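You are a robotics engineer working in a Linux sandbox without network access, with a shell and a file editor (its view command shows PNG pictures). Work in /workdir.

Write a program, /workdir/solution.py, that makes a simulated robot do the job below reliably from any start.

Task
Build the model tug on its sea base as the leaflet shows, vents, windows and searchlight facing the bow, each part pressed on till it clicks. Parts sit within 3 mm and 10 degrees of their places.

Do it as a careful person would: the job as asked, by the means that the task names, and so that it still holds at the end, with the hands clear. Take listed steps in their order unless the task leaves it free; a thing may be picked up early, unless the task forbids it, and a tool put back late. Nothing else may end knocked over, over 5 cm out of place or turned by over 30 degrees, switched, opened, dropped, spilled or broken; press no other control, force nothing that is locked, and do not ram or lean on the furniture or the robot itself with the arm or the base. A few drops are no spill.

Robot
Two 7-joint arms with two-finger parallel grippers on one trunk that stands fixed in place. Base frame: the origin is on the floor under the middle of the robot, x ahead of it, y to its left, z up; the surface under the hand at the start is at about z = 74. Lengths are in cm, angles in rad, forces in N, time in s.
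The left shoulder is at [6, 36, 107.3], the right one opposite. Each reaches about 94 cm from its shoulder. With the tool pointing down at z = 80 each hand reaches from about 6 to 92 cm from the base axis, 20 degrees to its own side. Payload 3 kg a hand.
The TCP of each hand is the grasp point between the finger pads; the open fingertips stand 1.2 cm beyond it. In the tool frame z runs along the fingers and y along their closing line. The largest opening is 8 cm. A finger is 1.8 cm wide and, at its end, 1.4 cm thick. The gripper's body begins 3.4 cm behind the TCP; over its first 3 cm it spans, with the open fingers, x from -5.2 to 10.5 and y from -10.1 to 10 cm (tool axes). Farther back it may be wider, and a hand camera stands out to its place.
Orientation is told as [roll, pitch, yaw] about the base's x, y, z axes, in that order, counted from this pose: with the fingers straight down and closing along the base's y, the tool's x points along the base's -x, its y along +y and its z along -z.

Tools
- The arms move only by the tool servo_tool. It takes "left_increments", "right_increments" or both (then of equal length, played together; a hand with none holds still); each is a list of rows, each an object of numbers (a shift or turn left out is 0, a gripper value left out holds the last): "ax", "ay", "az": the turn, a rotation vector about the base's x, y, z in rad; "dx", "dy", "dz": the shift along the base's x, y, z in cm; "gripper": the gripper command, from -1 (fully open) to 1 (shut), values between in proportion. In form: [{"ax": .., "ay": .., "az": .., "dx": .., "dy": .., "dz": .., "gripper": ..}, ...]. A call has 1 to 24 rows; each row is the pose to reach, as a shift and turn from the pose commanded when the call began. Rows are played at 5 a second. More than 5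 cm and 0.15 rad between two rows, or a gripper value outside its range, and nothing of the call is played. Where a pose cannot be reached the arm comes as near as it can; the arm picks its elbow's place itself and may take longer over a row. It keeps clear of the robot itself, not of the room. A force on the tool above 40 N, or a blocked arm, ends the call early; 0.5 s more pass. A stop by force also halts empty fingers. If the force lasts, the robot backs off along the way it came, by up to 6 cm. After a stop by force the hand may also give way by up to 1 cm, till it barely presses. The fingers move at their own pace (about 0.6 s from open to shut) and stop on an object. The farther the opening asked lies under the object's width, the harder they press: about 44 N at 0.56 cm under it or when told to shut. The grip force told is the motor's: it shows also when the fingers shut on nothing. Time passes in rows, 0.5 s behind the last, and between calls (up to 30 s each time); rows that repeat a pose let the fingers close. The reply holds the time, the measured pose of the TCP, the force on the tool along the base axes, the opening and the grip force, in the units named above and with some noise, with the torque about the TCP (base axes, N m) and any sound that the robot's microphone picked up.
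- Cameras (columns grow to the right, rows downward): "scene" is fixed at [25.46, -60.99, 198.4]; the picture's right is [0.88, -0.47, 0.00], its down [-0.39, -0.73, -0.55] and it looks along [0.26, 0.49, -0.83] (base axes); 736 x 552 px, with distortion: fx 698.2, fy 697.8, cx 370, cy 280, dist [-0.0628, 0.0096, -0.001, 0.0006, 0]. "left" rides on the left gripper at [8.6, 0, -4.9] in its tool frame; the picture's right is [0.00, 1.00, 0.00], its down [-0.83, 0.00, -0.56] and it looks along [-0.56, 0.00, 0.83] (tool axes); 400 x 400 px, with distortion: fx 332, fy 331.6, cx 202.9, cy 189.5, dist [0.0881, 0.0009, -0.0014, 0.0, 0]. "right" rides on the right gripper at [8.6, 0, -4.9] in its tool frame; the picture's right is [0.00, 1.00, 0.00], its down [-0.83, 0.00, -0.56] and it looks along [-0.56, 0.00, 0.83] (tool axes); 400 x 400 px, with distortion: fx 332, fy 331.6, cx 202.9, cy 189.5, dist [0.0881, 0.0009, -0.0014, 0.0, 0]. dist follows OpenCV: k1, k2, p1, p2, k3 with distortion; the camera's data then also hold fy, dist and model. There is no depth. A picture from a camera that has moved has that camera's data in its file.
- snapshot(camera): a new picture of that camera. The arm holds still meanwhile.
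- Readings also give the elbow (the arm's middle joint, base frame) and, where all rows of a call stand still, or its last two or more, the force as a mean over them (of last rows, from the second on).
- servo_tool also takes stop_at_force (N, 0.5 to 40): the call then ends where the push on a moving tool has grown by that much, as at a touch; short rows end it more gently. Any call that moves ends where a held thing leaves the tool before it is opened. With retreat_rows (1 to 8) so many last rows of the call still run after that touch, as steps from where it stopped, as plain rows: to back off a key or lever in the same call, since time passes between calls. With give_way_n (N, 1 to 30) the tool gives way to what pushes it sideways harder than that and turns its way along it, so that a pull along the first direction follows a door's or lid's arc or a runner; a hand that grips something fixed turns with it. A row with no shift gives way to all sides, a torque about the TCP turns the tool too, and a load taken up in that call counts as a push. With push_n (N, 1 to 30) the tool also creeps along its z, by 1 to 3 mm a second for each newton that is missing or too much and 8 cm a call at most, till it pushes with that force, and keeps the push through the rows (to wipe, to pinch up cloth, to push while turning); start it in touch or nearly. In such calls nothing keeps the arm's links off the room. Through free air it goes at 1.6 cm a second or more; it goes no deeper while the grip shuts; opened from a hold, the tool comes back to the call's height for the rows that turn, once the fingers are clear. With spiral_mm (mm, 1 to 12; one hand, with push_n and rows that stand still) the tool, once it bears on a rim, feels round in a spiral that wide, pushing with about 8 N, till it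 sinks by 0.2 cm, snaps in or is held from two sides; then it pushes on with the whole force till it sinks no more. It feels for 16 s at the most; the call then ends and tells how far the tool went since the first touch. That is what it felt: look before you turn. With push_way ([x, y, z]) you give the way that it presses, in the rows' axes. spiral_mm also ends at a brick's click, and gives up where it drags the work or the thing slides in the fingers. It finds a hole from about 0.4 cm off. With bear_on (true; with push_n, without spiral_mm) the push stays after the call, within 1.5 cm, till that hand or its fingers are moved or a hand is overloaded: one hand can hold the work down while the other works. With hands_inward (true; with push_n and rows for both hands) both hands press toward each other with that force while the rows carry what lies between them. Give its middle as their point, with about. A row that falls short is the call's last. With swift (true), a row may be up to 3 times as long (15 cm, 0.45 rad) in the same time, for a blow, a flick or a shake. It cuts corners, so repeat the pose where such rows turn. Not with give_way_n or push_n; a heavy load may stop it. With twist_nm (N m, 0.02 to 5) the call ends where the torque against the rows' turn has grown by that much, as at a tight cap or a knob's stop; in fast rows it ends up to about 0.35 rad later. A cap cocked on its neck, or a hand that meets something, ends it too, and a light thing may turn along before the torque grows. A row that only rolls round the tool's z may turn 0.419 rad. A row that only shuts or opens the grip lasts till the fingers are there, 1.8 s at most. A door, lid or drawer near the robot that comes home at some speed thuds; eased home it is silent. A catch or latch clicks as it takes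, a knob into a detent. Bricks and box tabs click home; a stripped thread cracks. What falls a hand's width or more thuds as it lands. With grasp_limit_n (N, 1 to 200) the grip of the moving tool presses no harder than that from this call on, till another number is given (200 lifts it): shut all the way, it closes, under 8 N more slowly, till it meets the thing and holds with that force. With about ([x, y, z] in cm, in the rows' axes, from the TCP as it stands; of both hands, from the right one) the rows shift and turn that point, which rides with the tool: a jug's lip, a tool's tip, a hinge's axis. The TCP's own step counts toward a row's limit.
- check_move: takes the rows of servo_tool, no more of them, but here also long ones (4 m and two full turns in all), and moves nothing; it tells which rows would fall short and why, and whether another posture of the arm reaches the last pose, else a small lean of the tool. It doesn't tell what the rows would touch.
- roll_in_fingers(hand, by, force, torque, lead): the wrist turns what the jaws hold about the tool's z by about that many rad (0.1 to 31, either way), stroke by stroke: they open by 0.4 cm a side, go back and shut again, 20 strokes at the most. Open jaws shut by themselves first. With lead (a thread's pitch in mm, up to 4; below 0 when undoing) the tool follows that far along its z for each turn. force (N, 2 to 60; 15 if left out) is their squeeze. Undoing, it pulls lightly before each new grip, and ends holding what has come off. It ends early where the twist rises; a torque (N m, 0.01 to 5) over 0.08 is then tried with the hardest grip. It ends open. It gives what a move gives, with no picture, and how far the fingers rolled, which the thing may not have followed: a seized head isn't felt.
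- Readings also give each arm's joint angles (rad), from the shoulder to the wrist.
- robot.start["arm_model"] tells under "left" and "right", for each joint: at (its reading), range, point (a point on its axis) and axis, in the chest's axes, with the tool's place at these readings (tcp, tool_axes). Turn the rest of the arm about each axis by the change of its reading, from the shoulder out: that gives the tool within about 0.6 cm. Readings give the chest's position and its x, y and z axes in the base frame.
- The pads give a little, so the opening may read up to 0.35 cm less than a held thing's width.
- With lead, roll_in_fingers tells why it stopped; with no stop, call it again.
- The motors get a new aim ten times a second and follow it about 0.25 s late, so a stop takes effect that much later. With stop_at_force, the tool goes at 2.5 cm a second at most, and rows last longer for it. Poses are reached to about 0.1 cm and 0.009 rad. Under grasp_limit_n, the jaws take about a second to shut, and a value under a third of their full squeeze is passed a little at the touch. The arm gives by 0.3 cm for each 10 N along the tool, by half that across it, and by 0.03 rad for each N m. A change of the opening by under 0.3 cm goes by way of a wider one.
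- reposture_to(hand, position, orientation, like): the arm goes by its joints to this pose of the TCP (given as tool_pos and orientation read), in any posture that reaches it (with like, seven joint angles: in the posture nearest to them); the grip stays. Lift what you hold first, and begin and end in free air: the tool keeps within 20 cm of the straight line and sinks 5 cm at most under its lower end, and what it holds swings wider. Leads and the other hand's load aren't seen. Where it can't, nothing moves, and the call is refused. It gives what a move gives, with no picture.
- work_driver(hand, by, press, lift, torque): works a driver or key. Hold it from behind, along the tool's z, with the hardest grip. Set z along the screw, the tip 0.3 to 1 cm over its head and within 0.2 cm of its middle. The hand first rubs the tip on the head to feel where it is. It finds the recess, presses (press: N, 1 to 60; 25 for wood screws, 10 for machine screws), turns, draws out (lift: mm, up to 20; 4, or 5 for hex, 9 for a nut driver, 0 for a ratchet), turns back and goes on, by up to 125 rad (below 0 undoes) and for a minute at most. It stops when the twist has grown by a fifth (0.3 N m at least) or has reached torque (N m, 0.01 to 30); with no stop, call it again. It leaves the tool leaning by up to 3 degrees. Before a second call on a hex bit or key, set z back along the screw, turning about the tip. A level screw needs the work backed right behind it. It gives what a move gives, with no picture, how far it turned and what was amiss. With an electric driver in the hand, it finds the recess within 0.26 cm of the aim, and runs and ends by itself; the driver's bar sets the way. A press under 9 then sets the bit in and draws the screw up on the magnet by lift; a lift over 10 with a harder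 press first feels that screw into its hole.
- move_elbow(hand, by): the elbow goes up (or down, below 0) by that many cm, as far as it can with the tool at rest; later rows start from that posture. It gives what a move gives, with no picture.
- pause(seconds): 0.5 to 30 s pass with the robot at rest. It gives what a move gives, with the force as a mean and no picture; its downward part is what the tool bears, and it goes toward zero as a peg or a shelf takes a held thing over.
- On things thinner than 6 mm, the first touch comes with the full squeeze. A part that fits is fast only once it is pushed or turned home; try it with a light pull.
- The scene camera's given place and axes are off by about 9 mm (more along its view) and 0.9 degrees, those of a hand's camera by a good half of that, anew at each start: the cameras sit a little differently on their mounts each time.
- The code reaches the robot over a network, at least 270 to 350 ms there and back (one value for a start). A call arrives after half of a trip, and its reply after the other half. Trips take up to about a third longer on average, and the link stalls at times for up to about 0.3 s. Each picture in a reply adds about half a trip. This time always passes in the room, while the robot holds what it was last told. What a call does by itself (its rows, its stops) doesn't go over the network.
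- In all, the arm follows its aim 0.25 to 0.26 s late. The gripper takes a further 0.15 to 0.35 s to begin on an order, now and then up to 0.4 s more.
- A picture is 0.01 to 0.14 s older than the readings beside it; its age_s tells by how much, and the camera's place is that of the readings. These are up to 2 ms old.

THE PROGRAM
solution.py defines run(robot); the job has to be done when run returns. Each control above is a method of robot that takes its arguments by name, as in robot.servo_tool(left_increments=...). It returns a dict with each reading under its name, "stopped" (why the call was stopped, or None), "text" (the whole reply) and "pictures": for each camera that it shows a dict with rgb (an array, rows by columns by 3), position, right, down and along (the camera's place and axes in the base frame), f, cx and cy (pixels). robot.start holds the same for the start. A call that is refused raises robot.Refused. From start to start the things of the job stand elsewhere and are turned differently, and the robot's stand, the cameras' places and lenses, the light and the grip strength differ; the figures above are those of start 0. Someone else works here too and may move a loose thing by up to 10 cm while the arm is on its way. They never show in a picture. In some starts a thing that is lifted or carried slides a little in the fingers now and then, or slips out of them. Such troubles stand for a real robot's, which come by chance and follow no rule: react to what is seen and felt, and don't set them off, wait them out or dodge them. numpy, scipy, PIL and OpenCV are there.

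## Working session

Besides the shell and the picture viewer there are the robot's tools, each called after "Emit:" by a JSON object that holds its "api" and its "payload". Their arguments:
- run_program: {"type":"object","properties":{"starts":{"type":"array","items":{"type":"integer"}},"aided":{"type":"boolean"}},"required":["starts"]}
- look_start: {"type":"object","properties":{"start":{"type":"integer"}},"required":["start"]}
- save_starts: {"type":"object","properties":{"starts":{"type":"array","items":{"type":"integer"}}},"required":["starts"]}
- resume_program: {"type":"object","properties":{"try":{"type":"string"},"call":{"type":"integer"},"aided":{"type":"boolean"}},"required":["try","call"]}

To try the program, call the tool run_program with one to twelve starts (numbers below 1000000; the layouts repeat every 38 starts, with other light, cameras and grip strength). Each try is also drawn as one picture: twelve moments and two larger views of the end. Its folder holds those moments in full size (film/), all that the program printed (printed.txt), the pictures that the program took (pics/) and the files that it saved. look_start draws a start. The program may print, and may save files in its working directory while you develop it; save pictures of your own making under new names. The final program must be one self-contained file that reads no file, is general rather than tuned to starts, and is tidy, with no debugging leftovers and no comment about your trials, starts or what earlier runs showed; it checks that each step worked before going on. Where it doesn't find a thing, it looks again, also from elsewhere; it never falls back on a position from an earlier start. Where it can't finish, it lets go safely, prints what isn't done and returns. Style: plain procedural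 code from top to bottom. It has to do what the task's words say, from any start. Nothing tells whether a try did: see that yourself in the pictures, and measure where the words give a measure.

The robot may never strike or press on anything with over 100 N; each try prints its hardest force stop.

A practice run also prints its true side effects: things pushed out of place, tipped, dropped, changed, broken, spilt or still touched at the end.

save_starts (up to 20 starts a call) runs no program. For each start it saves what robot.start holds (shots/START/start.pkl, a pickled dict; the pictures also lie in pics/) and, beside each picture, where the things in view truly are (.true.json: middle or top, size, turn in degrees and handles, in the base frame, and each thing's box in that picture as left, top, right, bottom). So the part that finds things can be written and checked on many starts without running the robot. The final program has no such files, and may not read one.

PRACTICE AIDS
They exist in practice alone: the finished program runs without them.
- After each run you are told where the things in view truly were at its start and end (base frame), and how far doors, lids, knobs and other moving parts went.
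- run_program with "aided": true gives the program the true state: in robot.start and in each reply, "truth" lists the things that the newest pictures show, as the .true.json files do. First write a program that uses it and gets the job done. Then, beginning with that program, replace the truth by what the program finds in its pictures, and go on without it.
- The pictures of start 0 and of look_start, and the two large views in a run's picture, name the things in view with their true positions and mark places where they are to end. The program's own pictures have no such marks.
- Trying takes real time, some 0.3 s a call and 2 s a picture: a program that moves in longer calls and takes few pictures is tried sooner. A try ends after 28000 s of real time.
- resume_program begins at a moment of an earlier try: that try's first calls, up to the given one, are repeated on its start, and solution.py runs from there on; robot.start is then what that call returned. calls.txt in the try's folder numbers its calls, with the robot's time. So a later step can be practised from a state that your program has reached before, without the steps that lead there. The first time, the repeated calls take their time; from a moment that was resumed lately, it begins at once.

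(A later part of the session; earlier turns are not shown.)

Emit:
{"api": "resume_program", "payload": {"try": "029_start6", "call": 119}}

```text
start 6: the program ran to its end; ended at 389 s after 37 calls; force stops 0; side effects: wj tug house is still touched; picture: runs/033_start6/film.png
truly, at the start (base frame, cm): model sea base middle [49.5, 3.8, 75.6], turned 147.0 degrees; model hull middle [74.8, 9.9, 76.0], turned -92.0 degrees; deckhouse middle [61.3, 30.4, 75.5], turned -173.0 degrees; wheelhouse middle [65.2, 23.3, 75.5], turned 170.0 degrees; wheelhouse roof middle [47.0, 27.2, 75.1], turned -38.0 degrees; cowl vent middle [72.3, -30.4, 75.9], turned -55.0 degrees; cowl vent middle [62.6, -17.7, 75.9], turned 18.0 degrees; model smokestack middle [57.1, -17.4, 76.9], turned 119.0 degrees; lifeboat middle [45.6, -24.1, 74.6], turned -108.0 degrees; model winch middle [77.0, -12.4, 75.0], turned -176.0 degrees; model mast middle [60.7, -22.8, 78.8], turned -133.0 degrees; model buoy middle [82.1, 29.1, 75.9], turned 98.0 degrees; black-based power valve middle [70.1, -39.1, 79.6], turned -125.0 degrees; small green-based valve middle [64.1, -39.1, 77.5], turned -110.0 degrees; black-based power valve middle [76.5, -39.1, 79.6], turned -65.0 degrees; pointer knob middle [56.2, -40.0, 75.0], turned -55.0 degrees
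truly, at the end (base frame, cm): model sea base middle [49.5, 3.8, 75.6], turned 146.0 degrees; model hull middle [48.8, 2.8, 78.3], turned 147.0 degrees; deckhouse middle [48.8, 2.8, 81.0], turned 146.0 degrees; wheelhouse middle [65.2, 23.3, 75.5], turned 170.0 degrees; wheelhouse roof middle [47.0, 27.2, 75.1], turned -38.0 degrees; cowl vent middle [50.0, 0.7, 83.6], turned 146.0 degrees; lifeboat middle [45.6, -24.1, 74.6], turned -108.0 degrees; model winch middle [77.0, -12.4, 75.0], turned -176.0 degrees; red speaker capsule middle [48.8, 50.0, 74.8], turned -90.0 degrees; radio module middle [48.5, 58.5, 74.6], turned -110.0 degrees; baffle ring middle [59.0, 51.0, 74.8], turned -90.0 degrees; pointer knob middle [56.2, -40.0, 75.0], turned -55.0 degrees; small green-based valve middle [64.1, -39.1, 77.5], turned -110.0 degrees; model leaflet middle [93.4, 3.0, 91.3], turned -90.0 degrees
on [49.99, 0.77, 83.56]
  prev push z83.56 F[-1.1 -0.4 2.8] T[0.12 -0.03 -0.14]
shut z83.56 F[2.1 0.2 1.9] T[0.1 -0.09 -0.09]  snap
push z83.55 F[0.7 0.4 3.6] T[0.04 -0.04 -0.07]  pop
200 open 2.35 z83.55 F[-0.9 -1.0 3.5] T[0.06 -0.05 0.0]  pop
   still rest z83.55 F[-1.3 -2.1 3.0] T[0.02 -0.04 -0.01] 2.34
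  prev rest z83.55 F[-1.3 -2.1 3.0] T[0.02 -0.04 -0.01]
shut z83.57 F[-0.5 0.0 0.8] T[-0.06 0.02 0.02]  snap
200 open 2.35 z83.53 F[0.6 -0.9 2.4] T[0.05 -0.09 0.01] 
   still rest z83.53 F[-0.4 -0.3 3.7] T[0.12 -0.06 -0.01] 2.39
200 open 1.8 z83.53 F[-0.1 -0.5 3.3] T[0.03 -0.02 -0.03] 
   still rest z83.53 F[-0.4 -0.9 3.0] T[0.04 -0.04 0.01] 1.77
200 open 1.8 z83.54 F[0.0 0.5 0.5] T[0.02 0.02 0.03] 
12 open 2.35 z83.53 F[0.3 -0.9 3.8] T[0.04 -0.08 -0.03] 
   still rest z83.53 F[0.6 -1.8 2.6] T[0.03 -0.02 0.03] 2.3
12 open 2.35 z83.54 F[-0.5 0.3 -0.1] T[0.01 -0.01 0.0] 
12 open 1.8 z83.53 F[0.8 0.5 3.9] T[0.05 -0.06 -0.03] 
   still rest z83.53 F[2.1 0.6 3.5] T[0.04 -0.07 0.0] 1.83
12 open 1.8 z83.53 F[0.9 -0.2 3.4] T[0.06 -0.04 0.02] 
   still rest z83.53 F[-0.8 -0.7 2.3] T[0.07 -0.08 0.01] 1.84
```

Emit:
{"api": "resume_program", "payload": {"try": "029_start2", "call": 152}}

```text
start 2: the program ran to its end; ended at 464 s after 37 calls; force stops 0; side effects: wj tug house is still touched; picture: runs/034_start2/film.png
truly, at the start (base frame, cm): model sea base middle [62.2, -2.0, 75.6], turned -90.0 degrees; model hull middle [76.3, 4.1, 76.0], turned -79.0 degrees; deckhouse middle [62.9, 26.2, 75.5], turned -101.0 degrees; wheelhouse middle [51.2, 28.4, 75.5], turned 118.0 degrees; wheelhouse roof middle [47.1, -7.0, 75.1], turned -138.0 degrees; cowl vent middle [68.3, -35.3, 75.9], turned 99.0 degrees; cowl vent middle [52.2, -13.1, 75.9], turned -91.0 degrees; model smokestack middle [77.8, -22.9, 76.9], turned 17.0 degrees; lifeboat middle [73.5, -35.5, 74.6], turned 173.0 degrees; model winch middle [75.8, -13.2, 75.0], turned -25.0 degrees; model mast middle [47.2, -36.8, 78.8], turned -73.0 degrees; model buoy middle [81.5,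 27.8, 75.9], turned 0.0 degrees; small green-based valve middle [64.1, -44.1, 77.5], turned -110.0 degrees; black-based power valve middle [70.1, -44.1, 79.6], turned -125.0 degrees; red speaker capsule middle [48.8, 45.0, 74.8], turned -90.0 degrees; pointer knob middle [56.2, -45.0, 75.0], turned -55.0 degrees
truly, at the end (base frame, cm): model sea base middle [62.2, -2.0, 75.6], turned -90.0 degrees; model hull middle [63.4, -2.0, 78.4], turned -90.0 degrees; deckhouse middle [63.4, -2.0, 81.0], turned -90.0 degrees; wheelhouse middle [51.2, 28.4, 75.5], turned 118.0 degrees; wheelhouse roof middle [47.1, -7.0, 75.1], turned -138.0 degrees; cowl vent middle [62.4, 0.2, 83.6], turned -93.0 degrees; cowl vent middle [64.5, 0.2, 83.6], turned -89.0 degrees; model smokestack middle [77.8, -22.9, 76.9], turned 17.0 degrees; lifeboat middle [73.5, -35.5, 74.6], turned 173.0 degrees; model winch middle [75.8, -13.2, 75.0], turned -25.0 degrees; model mast middle [47.2, -36.8, 78.8], turned -73.0 degrees; model buoy middle [81.5, 27.8, 75.9], turned 0.0 degrees; model leaflet middle [93.4, -2.0, 91.3], turned -90.0 degrees; red speaker capsule middle [48.8, 45.0, 74.8], turned -90.0 degrees; radio module middle [48.5, 53.5, 74.6], turned -110.0 degrees; baffle ring middle [59.0, 46.0, 74.8], turned -90.0 degrees
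  prev push z83.51 F[-0.2 -1.0 1.7] T[-0.04 0.01 0.03]
push z83.4 F[-0.3 -0.9 3.4] T[-0.02 0.1 0.07]  snap
on [62.4, 0.21, 83.4]
200 open 2.35 z83.2 F[-0.5 0.0 -0.2] T[-0.02 -0.02 0.01] 
200 open 2.35 z83.23 F[-0.4 0.2 -0.4] T[0.0 -0.01 0.01] 
200 open 1.8 z83.23 F[-0.1 -0.3 0.1] T[0.0 0.01 -0.03] 
200 open 1.8 z83.09 F[-0.8 -0.2 0.5] T[-0.02 0.03 0.02] 
12 open 2.35 z83.0 F[0.3 -0.3 0.3] T[0.0 0.0 -0.02] 
12 open 2.35 z82.87 F[-0.2 -1.0 1.4] T[0.02 0.02 0.04] 
12 open 1.8 z82.88 F[1.4 -1.5 2.7] T[0.1 -0.07 -0.02] 
   still rest z82.88 F[2.6 -1.0 2.9] T[0.05 -0.06 -0.01] 1.74
12 open 1.8 z82.87 F[-0.2 0.0 3.1] T[0.07 -0.06 0.01] 
   still rest z82.87 F[0.4 0.0 2.8] T[0.03 -0.01 0.03] 1.77
```

```bash
cd /workdir && awk '/== vent/{n++} n==2' runs/029_start11/trace.txt | grep -v "move -> short" | sed -e 's/  */ /g; s/stopped in row .* asked//; s/; the commanded.*force[^[]*//' | cut -c1-130 | head -24; for s in 1 5 16; do echo; sed -n '/== vent/,/== lifeb/p' runs/029_start$s/trace.txt | grep "grasp \[\|held\|press_on to\|push_down\|grasp ->\|boat" | sed -e 's/  */ /g; s/ F\[.*//; s/refit_//' | cut -c1-125 | head -21; done
```

```text
156 427 fit_part =========== vent
156 427 grasp [ 66.61 -33.23 74. ] y148.9 t0.0 right cost 6.0 w1.12 [ 66.61 -33.23 76.29] y-94 l[-21. 16.]
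162 448 recheck -> True #43 share 0.77 cert 0.66 [ 66.6 -33.23 74. ] y148.9 t0.0 | err [ 0.1 -0.03 0.02] y1.9 tilt 0
166 457 refit_held -> #44 share 0.09 w1.22 [0.79 0.59 1.97] | err [ 0.02 0.13 -0.21] y-5.1 tilt 17
167 460 press_on to [62.33 5.17 83.8 ] y27 l[ -3. -26.]
172 471 refit_held -> #45 share [0.36, 0.39, 0.17] w1.21 [0.79 0.59 1.97] | err [ 0.03 0. -0.26] y-6.1 tilt 18
172 471 refit_boat -> True #[45] share 0.85 [62.27 2.96 74. ] y-89.6 t0.0 | err [0.04 0.07 0.05] y0.4 tilt 0
173 474 > servo r {'stop_at_force': 5} [62.24, 5.27, 85.8] F [-0.6, 0.9, 0.9] w 1.21 ; the commanded pose now lies on the row's li
174 476 > servo r {'stop_at_force': 5} [62.23, 5.15, 85.77] F [0.0, -0.2, 0.8] w 1.21 ; the commanded pose now lies on the row's l
175 477 > servo r {'stop_at_force': 5} [62.18, 5.13, 85.74] F [-0.3, 0.1, -0.1] w 1.21 ; the commanded pose now lies on the row's 
176 479 > servo r {'stop_at_force': 5} [62.21, 5.12, 85.76] F [-0.5, 0.0, 0.3] w 1.21 ; the commanded pose now lies on the row's l
177 480 > servo r {'stop_at_force': 5} [62.22, 5.12, 85.78] F [0.2, -0.4, 1.4] w 1.21 ; the commanded pose now lies on the row's l
178 482 > servo r {'stop_at_force': 5} [62.22, 5.15, 85.78] F [-1.3, 1.0, 0.1] w 1.21 ; the commanded pose now lies on the row's l
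179 484 > servo r {'stop_at_force': 5} [62.24, 5.05, 85.79] F [0.4, -0.1, 0.6] w 1.21 ; the commanded pose now lies on the row's l
180 486 > servo r {'stop_at_force': 5} [62.16, 5.12, 85.71] F [-0.3, -0.4, 0.2] w 1.21 ; the commanded pose now lies on the row's 
181 487 > servo r {'stop_at_force': 5} [62.22, 5.1, 85.76] F [-0.4, -0.3, 1.4] w 1.21 ; the commanded pose now lies on the row's l
182 489 > servo r {'stop_at_force': 5} [62.15, 5.08, 85.68] F [-1.2, -0.7, 0.6] w 1.21 ; the commanded pose now lies on the row's 
183 490 > servo r {'stop_at_force': 5} [62.22, 5.09, 85.69] F [0.1, -0.3, 1.4] w 1.21 ; the commanded pose now lies on the row's l
184 492 > servo r {'stop_at_force': 5} [62.24, 5.09, 85.7] F [-0.3, 0.8, 1.9] w 1.21 ; the commanded pose now lies on the row's li
185 493 > servo r {'stop_at_force': 5} [62.23, 5.08, 85.69] F [-1.4, 0.0, 0.7] w 1.21 ; the commanded pose now lies on the row's l
186 495 > servo r {'stop_at_force': 5} [62.24, 5.07, 85.7] F [-0.1, -0.7, 1.2] w 1.21 ; the commanded pose now lies on the row's l
187 496 > servo r {'stop_at_force': 5} [62.29, 5.09, 85.74] F [-1.2, -0.1, 1.9] w 1.21 ; the commanded pose now lies on the row's 
188 498 press_on -> False
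188 498 press_on to [62.41 5.09 83.8 ] y27 l[ -2. -26.]

104 271 grasp [ 71.92 -41.65 74. ] y97.9 t0.0 right cost 6.4 w1.12 [ 71.92 -41.65 75.98] y41 l[-33. 28.]
106 282 grasp -> False w7.96
106 282 grasp [ 71.92 -41.65 74. ] y97.9 t0.0 right cost 6.7 w1.12 [ 71.92 -41.65 76. ] y-99 l[-21. 11.]
114 304 held -> #35 share 0.09 w1.17 [0.74 0.2 2.04] | err [-0.1 -0.27 -0.2 ] y4.7 tilt 7
115 307 press_on to [51.32 -9.45 83.78] y74 l[ 19. -13.]
120 320 held -> #36 share [0.22, 0.29, 0.16] w1.17 [0.74 0.2 2.04] | err [-0.01 0.12 -0.11] y4.6 tilt 8
120 320 boat -> True #[36] share 0.54 [ 49.14 -11.51 74. ] y-88.9 t0.0 | err [-0.1 0. 0.05] y0.1 tilt 0
124 332 push_down -> 3 z83.75 [51.14 -9.23]
125 334 push_down -> 4.5 z83.74 [51.14 -9.23]
131 351 push_down -> 3 z86.70 [51.35 -9.31]
132 353 grasp [ 60.66 -23.24 74. ] y61.5 t0.0 right cost 0.6 w1.12 [ 60.66 -23.24 75.9 ] y152 l[-0. -0.]
139 371 held -> #38 share 0.69 w1.18 [-0.23 -0.01 1.81] | err [-0.19 0.02 -0.1 ] y-0.7 tilt 1
140 374 press_on to [49.02 -9.3 83.41] y1 l[0. 0.]
144 384 held -> #39 share [0.73, 0.76, 0.76] w1.18 [-0.23 -0.01 2.12] | err [ 0.13 -0.05 -0.37] y-0.2 tilt 1
144 384 boat -> True #[39] share 0.65 [ 49.17 -11.63 74. ] y-89.1 t0.0 | err [-0.06 -0.12 0.05] y-0.1 tilt 0
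147 393 push_down -> 3 z83.43 [49.14 -9.34]
149 397 fit_part =========== lifeboat

101 267 grasp [ 74.9 -24.87 74. ] y-35.6 t0.0 right cost 1.6 w1.12 [ 74.9 -24.87 75.9 ] y-66 l[-10. -5.]
111 294 held -> #35 share 0.56 w1.17 [0.34 0.04 1.86] | err [ 0.04 -0.03 -0. ] y1.1 tilt 2
112 297 press_on to [52.95 5.57 83.49] y-25 l[ -5. -10.]
116 304 held -> #36 share [0.37, 0.55, 0.19] w1.16 [0.36 0.04 1.96] | err [ 0.1 0.04 -0.07] y2.2 tilt 4
116 304 boat -> True #[36] share 0.61 [55.32 3.57 74. ] y5.5 t0.0 | err [0.02 0.03 0.05] y0.5 tilt 0
118 310 push_down -> 3 z83.53 [52.9 5.53]
120 314 grasp [66.31 -9.96 74. ] y-74.7 t0.0 right cost 1.0 w1.12 [66.31 -9.96 75.9 ] y30 l[-0. 0.]
128 333 held -> #38 share 0.65 w1.2 [0.11 0.13 1.91] | err [0.07 0.14 0.04] y-2.5 tilt 2
129 336 press_on to [53.2 3.66 83.51] y111 l[0. 0.]
133 344 held -> #39 share [0.52, 0.53, 0.45] w1.2 [0.11 0.14 1.89] | err [-0.08 0.18 0.04] y-2.5 tilt 2
133 344 boat -> True #[39] share 0.7 [55.33 3.59 74. ] y5.3 t0.0 | err [0.02 0.05 0.05] y0.3 tilt 0
136 353 push_down -> 3 z84.25 [53.25 3.72]
140 362 push_down -> 3 z84.20 [53.3 3.67]
144 372 push_down -> 3 z84.22 [53.25 3.73]
148 381 push_down -> 3 z84.23 [53.38 3.73]
151 387 push_down -> 3 z83.54 [53.06 3.64]
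153 391 fit_part =========== lifeboat

165 474 grasp [ 66.19 -18.89 74. ] y157.3 t0.0 right cost 1.3 w1.12 [ 66.19 -18.89 75.9 ] y22 l[0. 0.]
173 492 held -> #48 share 0.53 w1.19 [-0.17 -0.13 1.86] | err [ 0.22 -0.11 -0.13] y-1.1 tilt 0
174 494 press_on to [64.35 9.56 83.46] y141 l[-0. 0.]
178 503 held -> #49 share [0.49, 0.48, 0.28] w1.19 [-0.16 -0.15 1.84] | err [-0.1 0.12 -0.09] y-1.2 tilt 1
178 503 boat -> True #[49] share 0.69 [62.28 7.41 74. ] y-84.4 t0.0 | err [-0.06 0.02 0.05] y-0.4 tilt 0
181 512 push_down -> 3 z84.11 [64.34 9.57]
185 522 push_down -> 3 z84.09 [64.56 9.48]
190 534 push_down -> 3 z83.45 [64.32 9.8 ]
192 537 grasp [ 68.59 -27.2 74. ] y-125.6 t0.0 right cost 2.3 w1.12 [ 68.59 -27.2 75.9 ] y-66 l[-20. -9.]
201 561 held -> #51 share 0.6 w1.22 [ 0.64 -0.09 1.74] | err [ 0.02 -0.3 0.04] y3.7 tilt 2
202 564 press_on to [62.2 9.72 83.46] y-24 l[ -9. -20.]
206 572 held -> #52 share [0.52, 0.29, 0.29] w1.21 [ 0.66 -0.1 1.78] | err [ 0.16 -0.16 -0.05] y3.8 tilt 2
206 572 boat -> True #[52] share 0.74 [62.32 7.26 74. ] y-84.5 t0.0 | err [-0.02 -0.13 0.05] y-0.5 tilt 0
210 584 push_down -> 3 z84.00 [62.15 9.69]
214 593 push_down -> 3 z84.01 [62.17 9.67]
218 603 push_down -> 3 z84.00 [62.13 9.7 ]
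222 612 push_down -> 3 z84.17 [62.1 9.57]
226 622 push_down -> 3 z84.16 [62.2 9.84]
231 634 push_down -> 3 z83.73 [62.2 9.66]
233 640 push_down -> 4.5 z83.56 [62.24 9.67]
240 658 push_down -> 3 z86.71 [62.27 9.33]
```

```bash
cd /workdir && for n in 259 322; do grep -B6 -A10 "^$n .*pop" runs/029_start11/trace.txt | grep -v "refit_boat\|fit_part\|press_on ->" | sed -e 's/  */ /g' | cut -c1-130; echo; done; grep -B7 -A6 "^425 .*pop" runs/029_start6/trace.txt | sed -e 's/  */ /g' | cut -c1-150
```

```text
252 634 press_on to [63.51 7.98 82.94] y90 l[-0. 0.]
256 642 refit_held -> #53 share [1.0, 1.0, 0.46] w1.4 [-0.14 0.05 1.32] | err [ 0.04 0.15 -0.03] y0.0 tilt 0
258 649 > servo r {'push_n': 3} [63.39, 8.04, 83.0] F [-1.5, 1.3, 1.7] w 1.41 ['heard: snap']
258 649 push_down -> 3 z83.00 [63.39 8.04] F[-1.5, 1.3, 1.7] open -1
259 650 > servo r {} [63.43, 7.94, 82.89] F [0.2, 0.4, 0.2] w 2.62 ['heard: pop']
266 668 push_down -> 3 z84.17 [63.47 8.18] F[0.6, -0.3, 2.3] open 1
267 670 touch -> lifeboat 0.04 open 1
273 685 push_down -> 6 z82.84 [63.46 8.1 ] F[-0.1, -0.2, 6.4] open 1
274 687 touch -> deckhouse 0.04 open 1
280 707 > servo l {'push_n': 10} [63.58, 14.99, 80.65] F [0.3, 0.7, 10.9] w 0.0 ['heard: snap']
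280 707 push_down -> 10 z80.65 [63.58 14.99] F[0.3, 0.7, 10.9] open 0
281 709 touch -> hull 0.05 open 0
281 709 grasp [ 78.91 -13.26 74. ] y-0.2 t0.0 right cost 1.8 w2.25 [ 78.91 -13.26 79.1 ] y-0 l[ 0. -0.]

315 814 press_on to [63.43 -2.29 83.63] y91 l[-0. -0.]
319 822 refit_held -> #60 share [0.88, 0.37, 0.31] w3.32 [-0.3 0.05 2.02] | err [ 0.08 0.04 -0.05] y-0.4 tilt 1
321 828 > servo r {'push_n': 3} [63.32, -2.23, 83.68] F [-2.0, 0.2, 3.6] w 3.32 ['heard: snap']
321 828 push_down -> 3 z83.68 [63.32 -2.23] F[-2.0, 0.2, 3.6] open -1
322 830 > servo r {} [63.31, -2.22, 83.57] F [-0.3, 0.4, 0.9] w 4.55 ['heard: pop']
329 850 push_down -> 3 z85.97 [63.48 -2.08] F[0.5, -0.5, 3.0] open 1
330 852 touch -> wheelhouse 0.05 open 1
336 872 > servo l {'push_n': 6} [63.31, 8.84, 82.87] F [1.8, -0.5, 4.7] w 2.19 ['heard: snap']
336 872 push_down -> 6 z82.87 [63.31 8.84] F[1.8, -0.5, 4.7] open 0
337 874 touch -> deckhouse 0.07 open 0
337 874 grasp [49.55 27.17 74. ] y47.0 t0.0 left cost 1.0 w3.92 [49.55 27.17 75.55] y47 l[-8. 7.]
341 884 recheck -> True #61 share 0.69 cert 0.73 [49.54 27.26 74. ] y46.1 t0.0 | err [-0.06 0.06 0.02] y0.1 tilt 0
345 892 refit_held -> #62 share 0.85 w3.96 [-0.4 0.09 1.59] | err [-0.03 0.16 -0.1 ] y0.6 tilt 0

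402 1085 press_on -> True
404 1088 fit_part -> True
410 1105 push_down -> 3 z81.64 [44.04 12.03] F[-0.7, -0.2, 1.6] open 1
411 1107 touch -> buoy 0.18 open 1
417 1124 push_down -> 6 z82.86 [53.06 0.06] F[0.2, -1.2, 5.5] open 1
418 1126 touch -> deckhouse 0.06 open 1
424 1141 push_down -> 10 z80.63 [58.66 -3.77] F[0.7, -0.2, 10.7] open 1
425 1143 > servo l {} [58.52, -3.63, 82.57] F [0.8, 0.5, 0.4] w 0.03 ['heard: pop, pop']
425 1143 touch -> hull 0.03 open 3
431 1160 push_down -> 4.5 z81.58 [44.04 12.24] F[-1.0, 0.3, 5.0] open 3
432 1162 touch -> buoy 0.12 open 3
438 1179 push_down -> 9.0 z82.84 [53.05 0.04] F[-0.9, -0.1, 11.4] open 3
439 1181 touch -> deckhouse 0.04 open 3
444 1193 > servo l {'push_n': 15.0} [58.76, -3.86, 80.63] F [-2.7, 1.4, 15.6] w 0.02 ['heard: snap']
```

```bash
cd /workdir; ls; wc -l src/*.py; cat build.sh; cat src/a_head.py src/b_parts.py
```

```text
build.sh
dev
pics
runs
shots
solution.py
src
src_019
start0
tmp_others.png
view
  156 src/a_head.py
  128 src/b_parts.py
  118 src/c_arm.py
   54 src/d_see.py
  120 src/e_fit.py
  237 src/f_room.py
  272 src/g_plan.py
  569 src/h_job.py
 1654 total
#!/bin/bash
# build.sh [dev [LIMIT [DROPS]]]: joins src/*.py into solution.py; with "dev" the logging tail is added
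cd /workdir; cat src/*.py > solution.py
[ "$1" = dev ] && { printf '\n\n_LIMIT = %s\n_DROPS = dict(%s)\n' "${2:-1600}" "$3"; cat dev/tail.py; } >> solution.py
python3 -c "exec(open('solution.py').read())" && wc -l solution.py
"""Builds the model steam tug on its sea base, in the leaflet's order."""
from itertools import product
from operator import itemgetter

import cv2
import numpy as np
from scipy.spatial import ConvexHull, cKDTree
from scipy.spatial.transform import Rotation

# Lengths are in cm, angles in rad, forces in N. A pose is a 4 x 4 matrix.
TABLE_Z = 74.0
UP = np.array([0.0, 0.0, 1.0])
TOOL_DOWN = np.diag([-1.0, 1.0, -1.0])
first, second = itemgetter(0), itemgetter(1)


# ---------------------------------------------------------------- poses

def pose_of(position=(0, 0, 0), rotation=np.eye(3)):
    pose = np.eye(4)
    pose[:3, :3], pose[:3, 3] = rotation, position
    return pose


def turn(vector):
    return cv2.Rodrigues(np.asarray(vector, float))[0]


def turn_vector(rotation):
    return Rotation.from_matrix(rotation[:3, :3]).as_rotvec()


def upright(x, y, z, yaw):
    return pose_of((x, y, z), turn(UP * yaw))


def yaw_of(pose):
    return np.arctan2(pose[1, 0], pose[0, 0])


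def tilt_of(pose):
    return np.arccos(np.clip(pose[2, 2], -1, 1))


def wrap(angle):
    return (angle + np.pi) % (2 * np.pi) - np.pi


def inverse(pose):
    return pose_of(-pose[:3, :3].T @ pose[:3, 3], pose[:3, :3].T)


def carry(pose, points):
    return np.asarray(points) @ pose[:3, :3].T + pose[:3, 3]


def shifted(pose, shift):
    return pose_of(pose[:3, 3] + shift, pose[:3, :3])


def unit(vectors):
    return vectors / (np.linalg.norm(vectors, axis=-1, keepdims=True) + 1e-12)


# ---------------------------------------------------------------- shapes

def block(x0, x1, y0, y1, z0, z1):
    return np.array([(x, y, z) for x in (x0, x1) for y in (y0, y1) for z in (z0, z1)], float)


def lathe(profile, axis=2, centre=(0, 0, 0), sides=20):
    """A round body from (place along the axis, radius) pairs."""
    angles = (np.arange(sides) + 0.5) * 2 * np.pi / sides
    rings = [np.c_[r * np.cos(angles), r * np.sin(angles), np.full(sides, h)] for h, r in profile]
    return np.roll(np.vstack(rings), axis + 1, axis=1) + centre


def loft(outline, levels):
    """A body from half an outline and (height, length scale, width scale) levels."""
    ring = np.vstack([outline, np.array(outline) * (1, -1)])
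    return np.vstack([np.c_[ring * (sx, sy), np.full(len(ring), z)] for z, sx, sy in levels])


def peg(x, y, z, length, width, height, bevel=0.13, slope=0.25):
    body = block(-length / 2, length / 2, -width / 2, width / 2, 0, height - slope)
    top = block(bevel - length / 2, length / 2 - bevel, bevel - width / 2, width / 2 - bevel, height, height)
    return np.vstack([body, top[::2]]) + (x, y, z)


def make_model(solids):
    """Faces and edges of a thing made of convex solids, each given as (corner points, colour)."""
    planes, starts, colours, edges, corners, volumes = [], [], [], [], [], []
    for points, colour in solids:
        hull = ConvexHull(points)
        alike = np.abs(hull.equations[:, None] - hull.equations[None]).max(2) < 1e-4
        kept, face = np.unique(alike.argmax(1), return_inverse=True)
        face = face + len(planes)
        for i, neighbours in enumerate(hull.neighbors):
            for k, j in enumerate(neighbours):
                if face[i] < face[j]:
                    edges.append([*(np.delete(hull.simplices[i], k) + len(corners)), face[i], face[j]])
        starts.append(len(planes))
        planes.extend(hull.equations[kept])
        colours.extend([colour] * len(kept))
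        corners.extend(points)
        volumes.append(hull.volume)
    corners = np.array(corners)
    low, high = corners.min(0), corners.max(0)
    return dict(planes=np.array(planes), first=np.array(starts), last=np.r_[starts[1:], len(planes)],
                colours=np.array(colours, float), edges=np.array(edges), corners=corners,
                bounds=np.array([[p.min(0), p.max(0)] for p, _ in solids]),
                balance=np.average([p.mean(0) for p, _ in solids], axis=0, weights=volumes),
                middle=(low + high) / 2, radius=np.linalg.norm(high - low) / 2, low=low, high=high)


TIPPINGS = [np.array([np.eye(3)] + [turn(step * turn(UP * k * np.pi / 45)[:, 0]) for k in range(90)])
            for step in (0.08, 0.02, 0.003)]


def set_down(model, rotation):
    """The pose in which a thing so turned touches z = 0, with its weight over the origin."""
    return pose_of((*-rotation[:2] @ model["balance"], -(model["corners"] @ rotation[2]).min()), rotation)


def tipped_to_rest(model, rotation):
    """How a thing ends up turned when it is set down so turned: it tips while its weight can sink."""
    arms = model["corners"] - model["balance"]
    for tippings in TIPPINGS:
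        while best := (tippings[:, 2] @ rotation @ arms.T).min(1).round(6).argmax():
            rotation = tippings[best] @ rotation
    return rotation


def cast(model, pose, origin, rays):
    """How far each ray runs till it meets the model, and the face that it meets (-1: none)."""
    start, way = carry(inverse(pose), origin), rays @ pose[:3, :3]
    way = np.where(np.abs(way) < 1e-9, 1e-9, way)
    depth, face = np.full(len(rays), np.inf), np.full(len(rays), -1)
    offset = model["middle"] - start
    near = np.flatnonzero(offset @ offset - (way @ offset) ** 2 < model["radius"] ** 2)
    if len(near) == 0:
        return depth, face
    crossings = (model["bounds"] - start)[None] / way[near, None, None]
    in_box = crossings.min(2).max(2) <= crossings.max(2).min(2)
    for k in np.flatnonzero(in_box.any(0)):
        chosen = near[in_box[:, k]]
        planes = model["planes"][model["first"][k]:model["last"][k]]
        slope = way[chosen] @ planes[:, :3].T
        slope[np.abs(slope) < 1e-9] = 1e-9
        reach = -(planes[:, :3] @ start + planes[:, 3]) / slope
        entries = np.where(slope < 0, reach, -np.inf)
        enter, leave = entries.max(1), np.where(slope > 0, reach, np.inf).min(1)
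        hit = (enter < leave) & (enter > 0) & (enter < depth[chosen])
        depth[chosen[hit]] = enter[hit]
        face[chosen[hit]] = entries.argmax(1)[hit] + model["first"][k]
    return depth, face


# ---------------------------------------------------------------- the kit
# A part's origin is the middle of its underside and its x points to the bow. Colours are multiples of the table's.

WHITE, GREY, BLACK = (2.0, 1.9, 1.7), (1.6, 1.52, 1.38), (0.35, 0.35, 0.35)
BRASS, WOOD, DARK_WOOD = (1.8, 1.48, 0.82), (1.1, 0.72, 0.5), (0.45, 0.37, 0.33)
RED, YELLOW, GREEN = (1.6, 0.55, 0.48), (2.0, 1.52, 0.5), (0.42, 0.72, 0.5)
PINE, GLASS, SEA = (1.3, 0.92, 0.6), (1.5, 1.65, 1.65), (0.7, 1.15, 1.25)
UNKNOWN = (np.nan, np.nan, np.nan)

SEA_OUTLINE = [(-15.86, 3.7), (-15.42, 5.15), (-14.3, 6.19), (-12.94, 6.65), (11.08, 6.65), (12.73, 6.36),
               (14.63, 5.09), (15.61, 3.26), (15.84, 1.67)]
HULL_OUTLINE = [(-12.95, 0), (-12.5, 0.8), (-11.7, 1.45), (-10, 2.1), (-8, 2.5), (-5, 2.72), (0, 2.78), (3, 2.7),
                (5.5, 2.5), (8, 2.03), (10.5, 1.17), (12.95, 0)]
BOAT_OUTLINE = [(-1.73, 0), (-1.2, 0.47), (-0.6, 0.75), (0, 0.8), (0.6, 0.75), (1.2, 0.47), (1.73, 0)]

SOLIDS = {
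    "base": [(loft(SEA_OUTLINE, [(0, 1.038, 1.086), (1.73, 1.038, 1.086)]), DARK_WOOD),
             (loft(SEA_OUTLINE, [(1.73, 1, 1), (2.4, 1, 1)]), SEA),
             (block(-3.5, 3.5, -7.3, -7, 0.34, 1.5), BRASS),
             (peg(-5, 1.2, 2.4, 4.0, 1.38, 0.9), GREY), (peg(5.5, 1.2, 2.4, 1.16, 1.38, 0.9), GREY),
             (peg(9.2, -4.3, 2.4, 0.78, 0.78, 0.7), GREY)],
    "hull": [(loft(HULL_OUTLINE, [(0, 0.95, 0.92), (0.74, 0.962, 0.94)]), (0.75, 0.32, 0.28)),
             (loft(HULL_OUTLINE, [(0.74, 0.962, 0.94), (2.5, 0.992, 0.987)]), GREEN),
             (loft(HULL_OUTLINE, [(2.5, 0.992, 0.987), (2.9, 0.998, 0.997)]), GREY),
             (loft(HULL_OUTLINE, [(2.9, 0.998, 0.997), (3.0, 1, 1)]), GREEN),
             (loft(HULL_OUTLINE, [(2.9, 0.97, 0.9), (3.01, 0.97, 0.9)]), (1.15, 0.95, 0.72)),
             (peg(-9.8, 0, 3, 0.84, 1.26, 0.5), GREY), (peg(-3.5, 0, 3, 2.85, 1.25, 0.7), GREY),
             (peg(4.2, 0, 3, 1.03, 1.25, 0.7), GREY), (peg(9.1, 0, 3, 0.62, 0.62, 0.9), GREY)],
    "deckhouse": [(block(-6.85, 6.85, -1.77, 1.77, 0, 2.2), WHITE), (block(4, 5, -1.79, 1.79, 0.12, 1.86), WOOD),
                  *[(lathe([(-1.79, 0.33), (1.79, 0.33)], 1, (x, 0, 1.25), 10), BLACK) for x in (-5.2, -3, -0.8, 1.4)],
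                  (peg(-5.1, 0, 2.2, 1.18, 0.43, 0.55), GREY), (peg(1, 0, 2.2, 0.89, 0.89, 0.87), GREY),
                  *[(peg(-2.2, y, 2.2, 0.39, 0.39, 0.68), GREY) for y in (-1.05, 1.05)],
                  (peg(4.7, 0, 2.2, 1.37, 0.98, 0.57), GREY)],
    "vent": [(lathe([(0, 0.69), (0.18, 0.69)]), WHITE), (lathe([(0.18, 0.56), (3.09, 0.56)]), WHITE),
             (lathe([(-0.66, 0.19), (-0.4, 0.55), (0, 0.71), (0.66, 0.75)], 0, (0, 0, 3.09)), WHITE),
             (lathe([(0.56, 0.63), (0.68, 0.63)], 0, (0, 0, 3.09)), RED)],
    "lifeboat": [(loft(BOAT_OUTLINE, [(0, 0.82, 0.86), (1.29, 1, 1)]), (1.9, 1.0, 0.5)),
                 *[(block(x - 0.07, x + 0.07, -0.75, 0.75, 1.25, 1.33), WHITE) for x in (-0.6, 0.6)]],
    "smokestack": [(lathe([(0, 1.24), (0.3, 1.24)]), YELLOW), (lathe([(0.3, 1.1), (4.6, 1.1)]), YELLOW),
                   (lathe([(3.58, 1.12), (4.09, 1.12)]), RED), (lathe([(4.6, 1.13), (5.83, 1.13)]), BLACK)],
    "wheelhouse": [(block(-1.57, 1.57, -1.67, 1.67, 0, 2.6), WOOD),
                   (block(0.1, 1.3, -1.69, 1.69, 1.29, 2.3), GLASS),
                   *[(block(1.4, 1.59, y - 0.4, y + 0.4, 1.29, 2.3), GLASS) for y in (-1.05, 0, 1.05)],
                   (peg(0, 0, 2.6, 1.18, 0.77, 0.52), GREY)],
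    "roof": [(block(-1.9, 1.9, -1.96, 1.96, 0, 0.92), (1.18, 1.18, 1.14)),
             (lathe([(0.92, 0.15), (1.76, 0.15)], 2, (0.8, 0, 0), 8), BRASS),
             (lathe([(0.31, 0.49), (1.28, 0.49)], 0, (0, 0, 1.76)), BRASS),
             (lathe([(1.28, 0.38), (1.33, 0.38)], 0, (0, 0, 1.76)), WHITE)],
    "mast": [(block(-0.73, 0.73, -0.73, 0.73, 0, 1.73), PINE), (lathe([(1.73, 0.36), (9.19, 0.23)], sides=12), PINE),
             (lathe([(9.19, 0.29), (9.7, 0.29)], sides=12), BRASS),
             (lathe([(-1.71, 0.155), (1.71, 0.155)], 1, (0, 0, 7.38), 8), PINE)],
    "winch": [(block(-0.99, 0.99, -1.28, 1.28, 0, 0.74), BLACK),
              *[(block(-0.78, 0.78, y * 1.07, y * 1.29, 0.74, 2.05), BLACK) for y in (-1, 1)],
              (lathe([(-1.07, 0.59), (1.07, 0.59)], 1, (0, 0, 1.42)), BRASS)],
    "buoy": [(lathe([(0, 1.15), (1.2, 1.15)]), RED), (lathe([(1.2, 0.8), (3.19, 0.27)]), RED),
             (lathe([(3.19, 0.39), (3.77, 0.39)], sides=12), WHITE)],
    "leaflet": [(block(0, 21, -21.8, 21.8, 0, 4), (0.7, 0.5, 0.36)),
                (np.array([(x, y, z) for x, z in ((0.5, 4.4), (0.6, 4), (19.7, 4), (19.7, 30.6)) for y in (-21, 21)]),
                 GREY)],
}
MODELS = {kind: make_model(solids) for kind, solids in SOLIDS.items()}

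# The leaflet's steps: the part's name, its kind and its seat in the sea base's frame.
STEPS = [("hull", "hull", (0, 1.2, 2.4)),
         ("deckhouse", "deckhouse", (0, 1.2, 5.4)),
         ("port vent", "vent", (-2.2, 2.25, 7.6)),
         ("starboard vent", "vent", (-2.2, 0.15, 7.6)),
         ("lifeboat", "lifeboat", (-5.1, 1.2, 7.6)),
         ("smokestack", "smokestack", (1, 1.2, 7.6)),
         ("wheelhouse", "wheelhouse", (5, 1.2, 7.6)),
         ("roof", "roof", (5, 1.2, 10.2)),
         ("mast", "mast", (9.1, 1.2, 5.4)),
         ("winch", "winch", (-9.8, 1.2, 5.4)),
         ("buoy", "buoy", (9.2, -4.3, 2.4))]
# How many turns of a part fit its peg alike. The round ones have a square socket underneath.
SYMMETRY = {"lifeboat": 2, "mast": 2, "winch": 2, "smokestack": 4, "buoy": 4}
ROUND = ("smokestack", "buoy")
LONG = ("hull", "deckhouse")
# The quarter turns after which a part looks nearly the same.
LOOKALIKES = {"hull": (0, 2), "deckhouse": (0, 2), "vent": (0, 1, 2, 3), "wheelhouse": (0, 1, 2, 3),
              "roof": (0, 1, 2, 3), "mast": (0, 1), "winch": (0, 1)}
# Ways to hold a standing part: the fingers' closing line (degrees from the bow), the TCP's x and z, the part's width
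# there, and how much less the grip is liked.
ALL_ROUND = range(0, 180, 15)
GRIPS = {"hull": [(90, 0, 2.3, 5.6, 0), (90, 2.5, 2.3, 5.5, 1), (90, -3, 2.3, 5.5, 1)],
         "deckhouse": [(90, x, 1.6, 3.55, 0.4 * abs(x)) for x in (0, -2, 2, -4, 4)],
         "vent": [(angle, 0, 1.9, 1.12, 0.6 * abs(np.sin(np.radians(2 * angle)))) for angle in ALL_ROUND],
         "lifeboat": [(90, 0, 1.45, 1.55, 0), (0, 0, 1.45, 3.4, 2)],
         "smokestack": [(angle, 0, 5.1, 2.25, 0) for angle in ALL_ROUND],
         "wheelhouse": [(90, 0, 2.0, 3.35, 0), (0, 0, 2.0, 3.15, 1)],
         "roof": [(90, 0, 1.35, 3.92, 0), (0, 0, 1.35, 3.8, 1)],
         "mast": [(0, 0, 7.4, 0.5, 0), (90, 0, 9.0, 0.5, 2)],
         "winch": [(90, 0, 1.6, 2.57, 0), (0, 0, 1.5, 1.9, 1.5)],
         "buoy": [(angle, 0, 1.35, 2.3, 0) for angle in ALL_ROUND]}
# Pegs by which the long parts can be drawn along the table, given in the same way.
PEG_GRIPS = {"hull": [(0, -3.5, 4.3, 2.85, 0), (0, 4.2, 4.3, 1.03, 1), (90, -3.5, 4.3, 1.25, 0)],
             "deckhouse": [(0, 1, 3.5, 0.89, 0), (90, 1, 3.5, 0.89, 0)]}
# Where fingertips can press on a seated part: x, z and the fingers' opening.
TOUCHES = {"hull": [(0.8, 3, 0), (-11.9, 3, 0), (-5.6, 3, 4.1)],
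           "deckhouse": [(-0.7, 2.2, 0), (-5.1, 2.2, 2.2), (-5.8, 2.2, 2.2)],
           "vent": [(0.1, 3.8, 0), (-0.3, 3.8, 0)], "lifeboat": [(0, 1.33, 0)], "smokestack": [(0, 5.83, 0)],
           "wheelhouse": [(0, 3.12, 0)], "roof": [(0, 0.92, 1.8)], "mast": [(0, 9.7, 0)], "winch": [(0, 2.05, 0)],
           "buoy": [(0, 3.77, 0)]}
# Where a part that has fallen over is held (x and z), and how tall the peg under each part is.
LYING_GRIPS = {"hull": (0, 1.5), "deckhouse": (-0.6, 1.1), "vent": (0, 3.1), "lifeboat": (0, 0.7),
               "smokestack": (0, 4.3), "wheelhouse": (0, 1.8), "roof": (0, 0.5), "mast": (0, 4.6),
               "winch": (0, 1.3), "buoy": (0, 0.8)}
PEG_HEIGHTS = {"hull": 0.9, "deckhouse": 0.7, "vent": 0.68, "lifeboat": 0.55, "smokestack": 0.87, "wheelhouse": 0.57,
               "roof": 0.52, "mast": 0.9, "winch": 0.5, "buoy": 0.7}
# Small joints click under a light push; a harder one levers the joints below them open.
PUSH = {"hull": 10, "deckhouse": 6, "roof": 2}
LIGHT_PUSH = 3
CARRIERS = ("hull", "deckhouse", "wheelhouse")


def stances_of(kind):
    """The poses in which a part can rest on a table, the standing one first."""
    model, count = MODELS[kind], 24 if kind in ROUND else SYMMETRY.get(kind, 1)
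    if "stances" not in model:
        model["stances"] = [np.eye(4)]
        for rotation in Rotation.random(200, random_state=0).as_matrix():
            rotation = tipped_to_rest(model, rotation)
            ups = np.array([turn(UP * 2 * np.pi * k / count) @ rotation[2] for k in range(count)])
            if max((ups @ stance[2, :3]).max() for stance in model["stances"]) < np.cos(0.5):
                model["stances"].append(set_down(model, rotation))
    return model["stances"]
```

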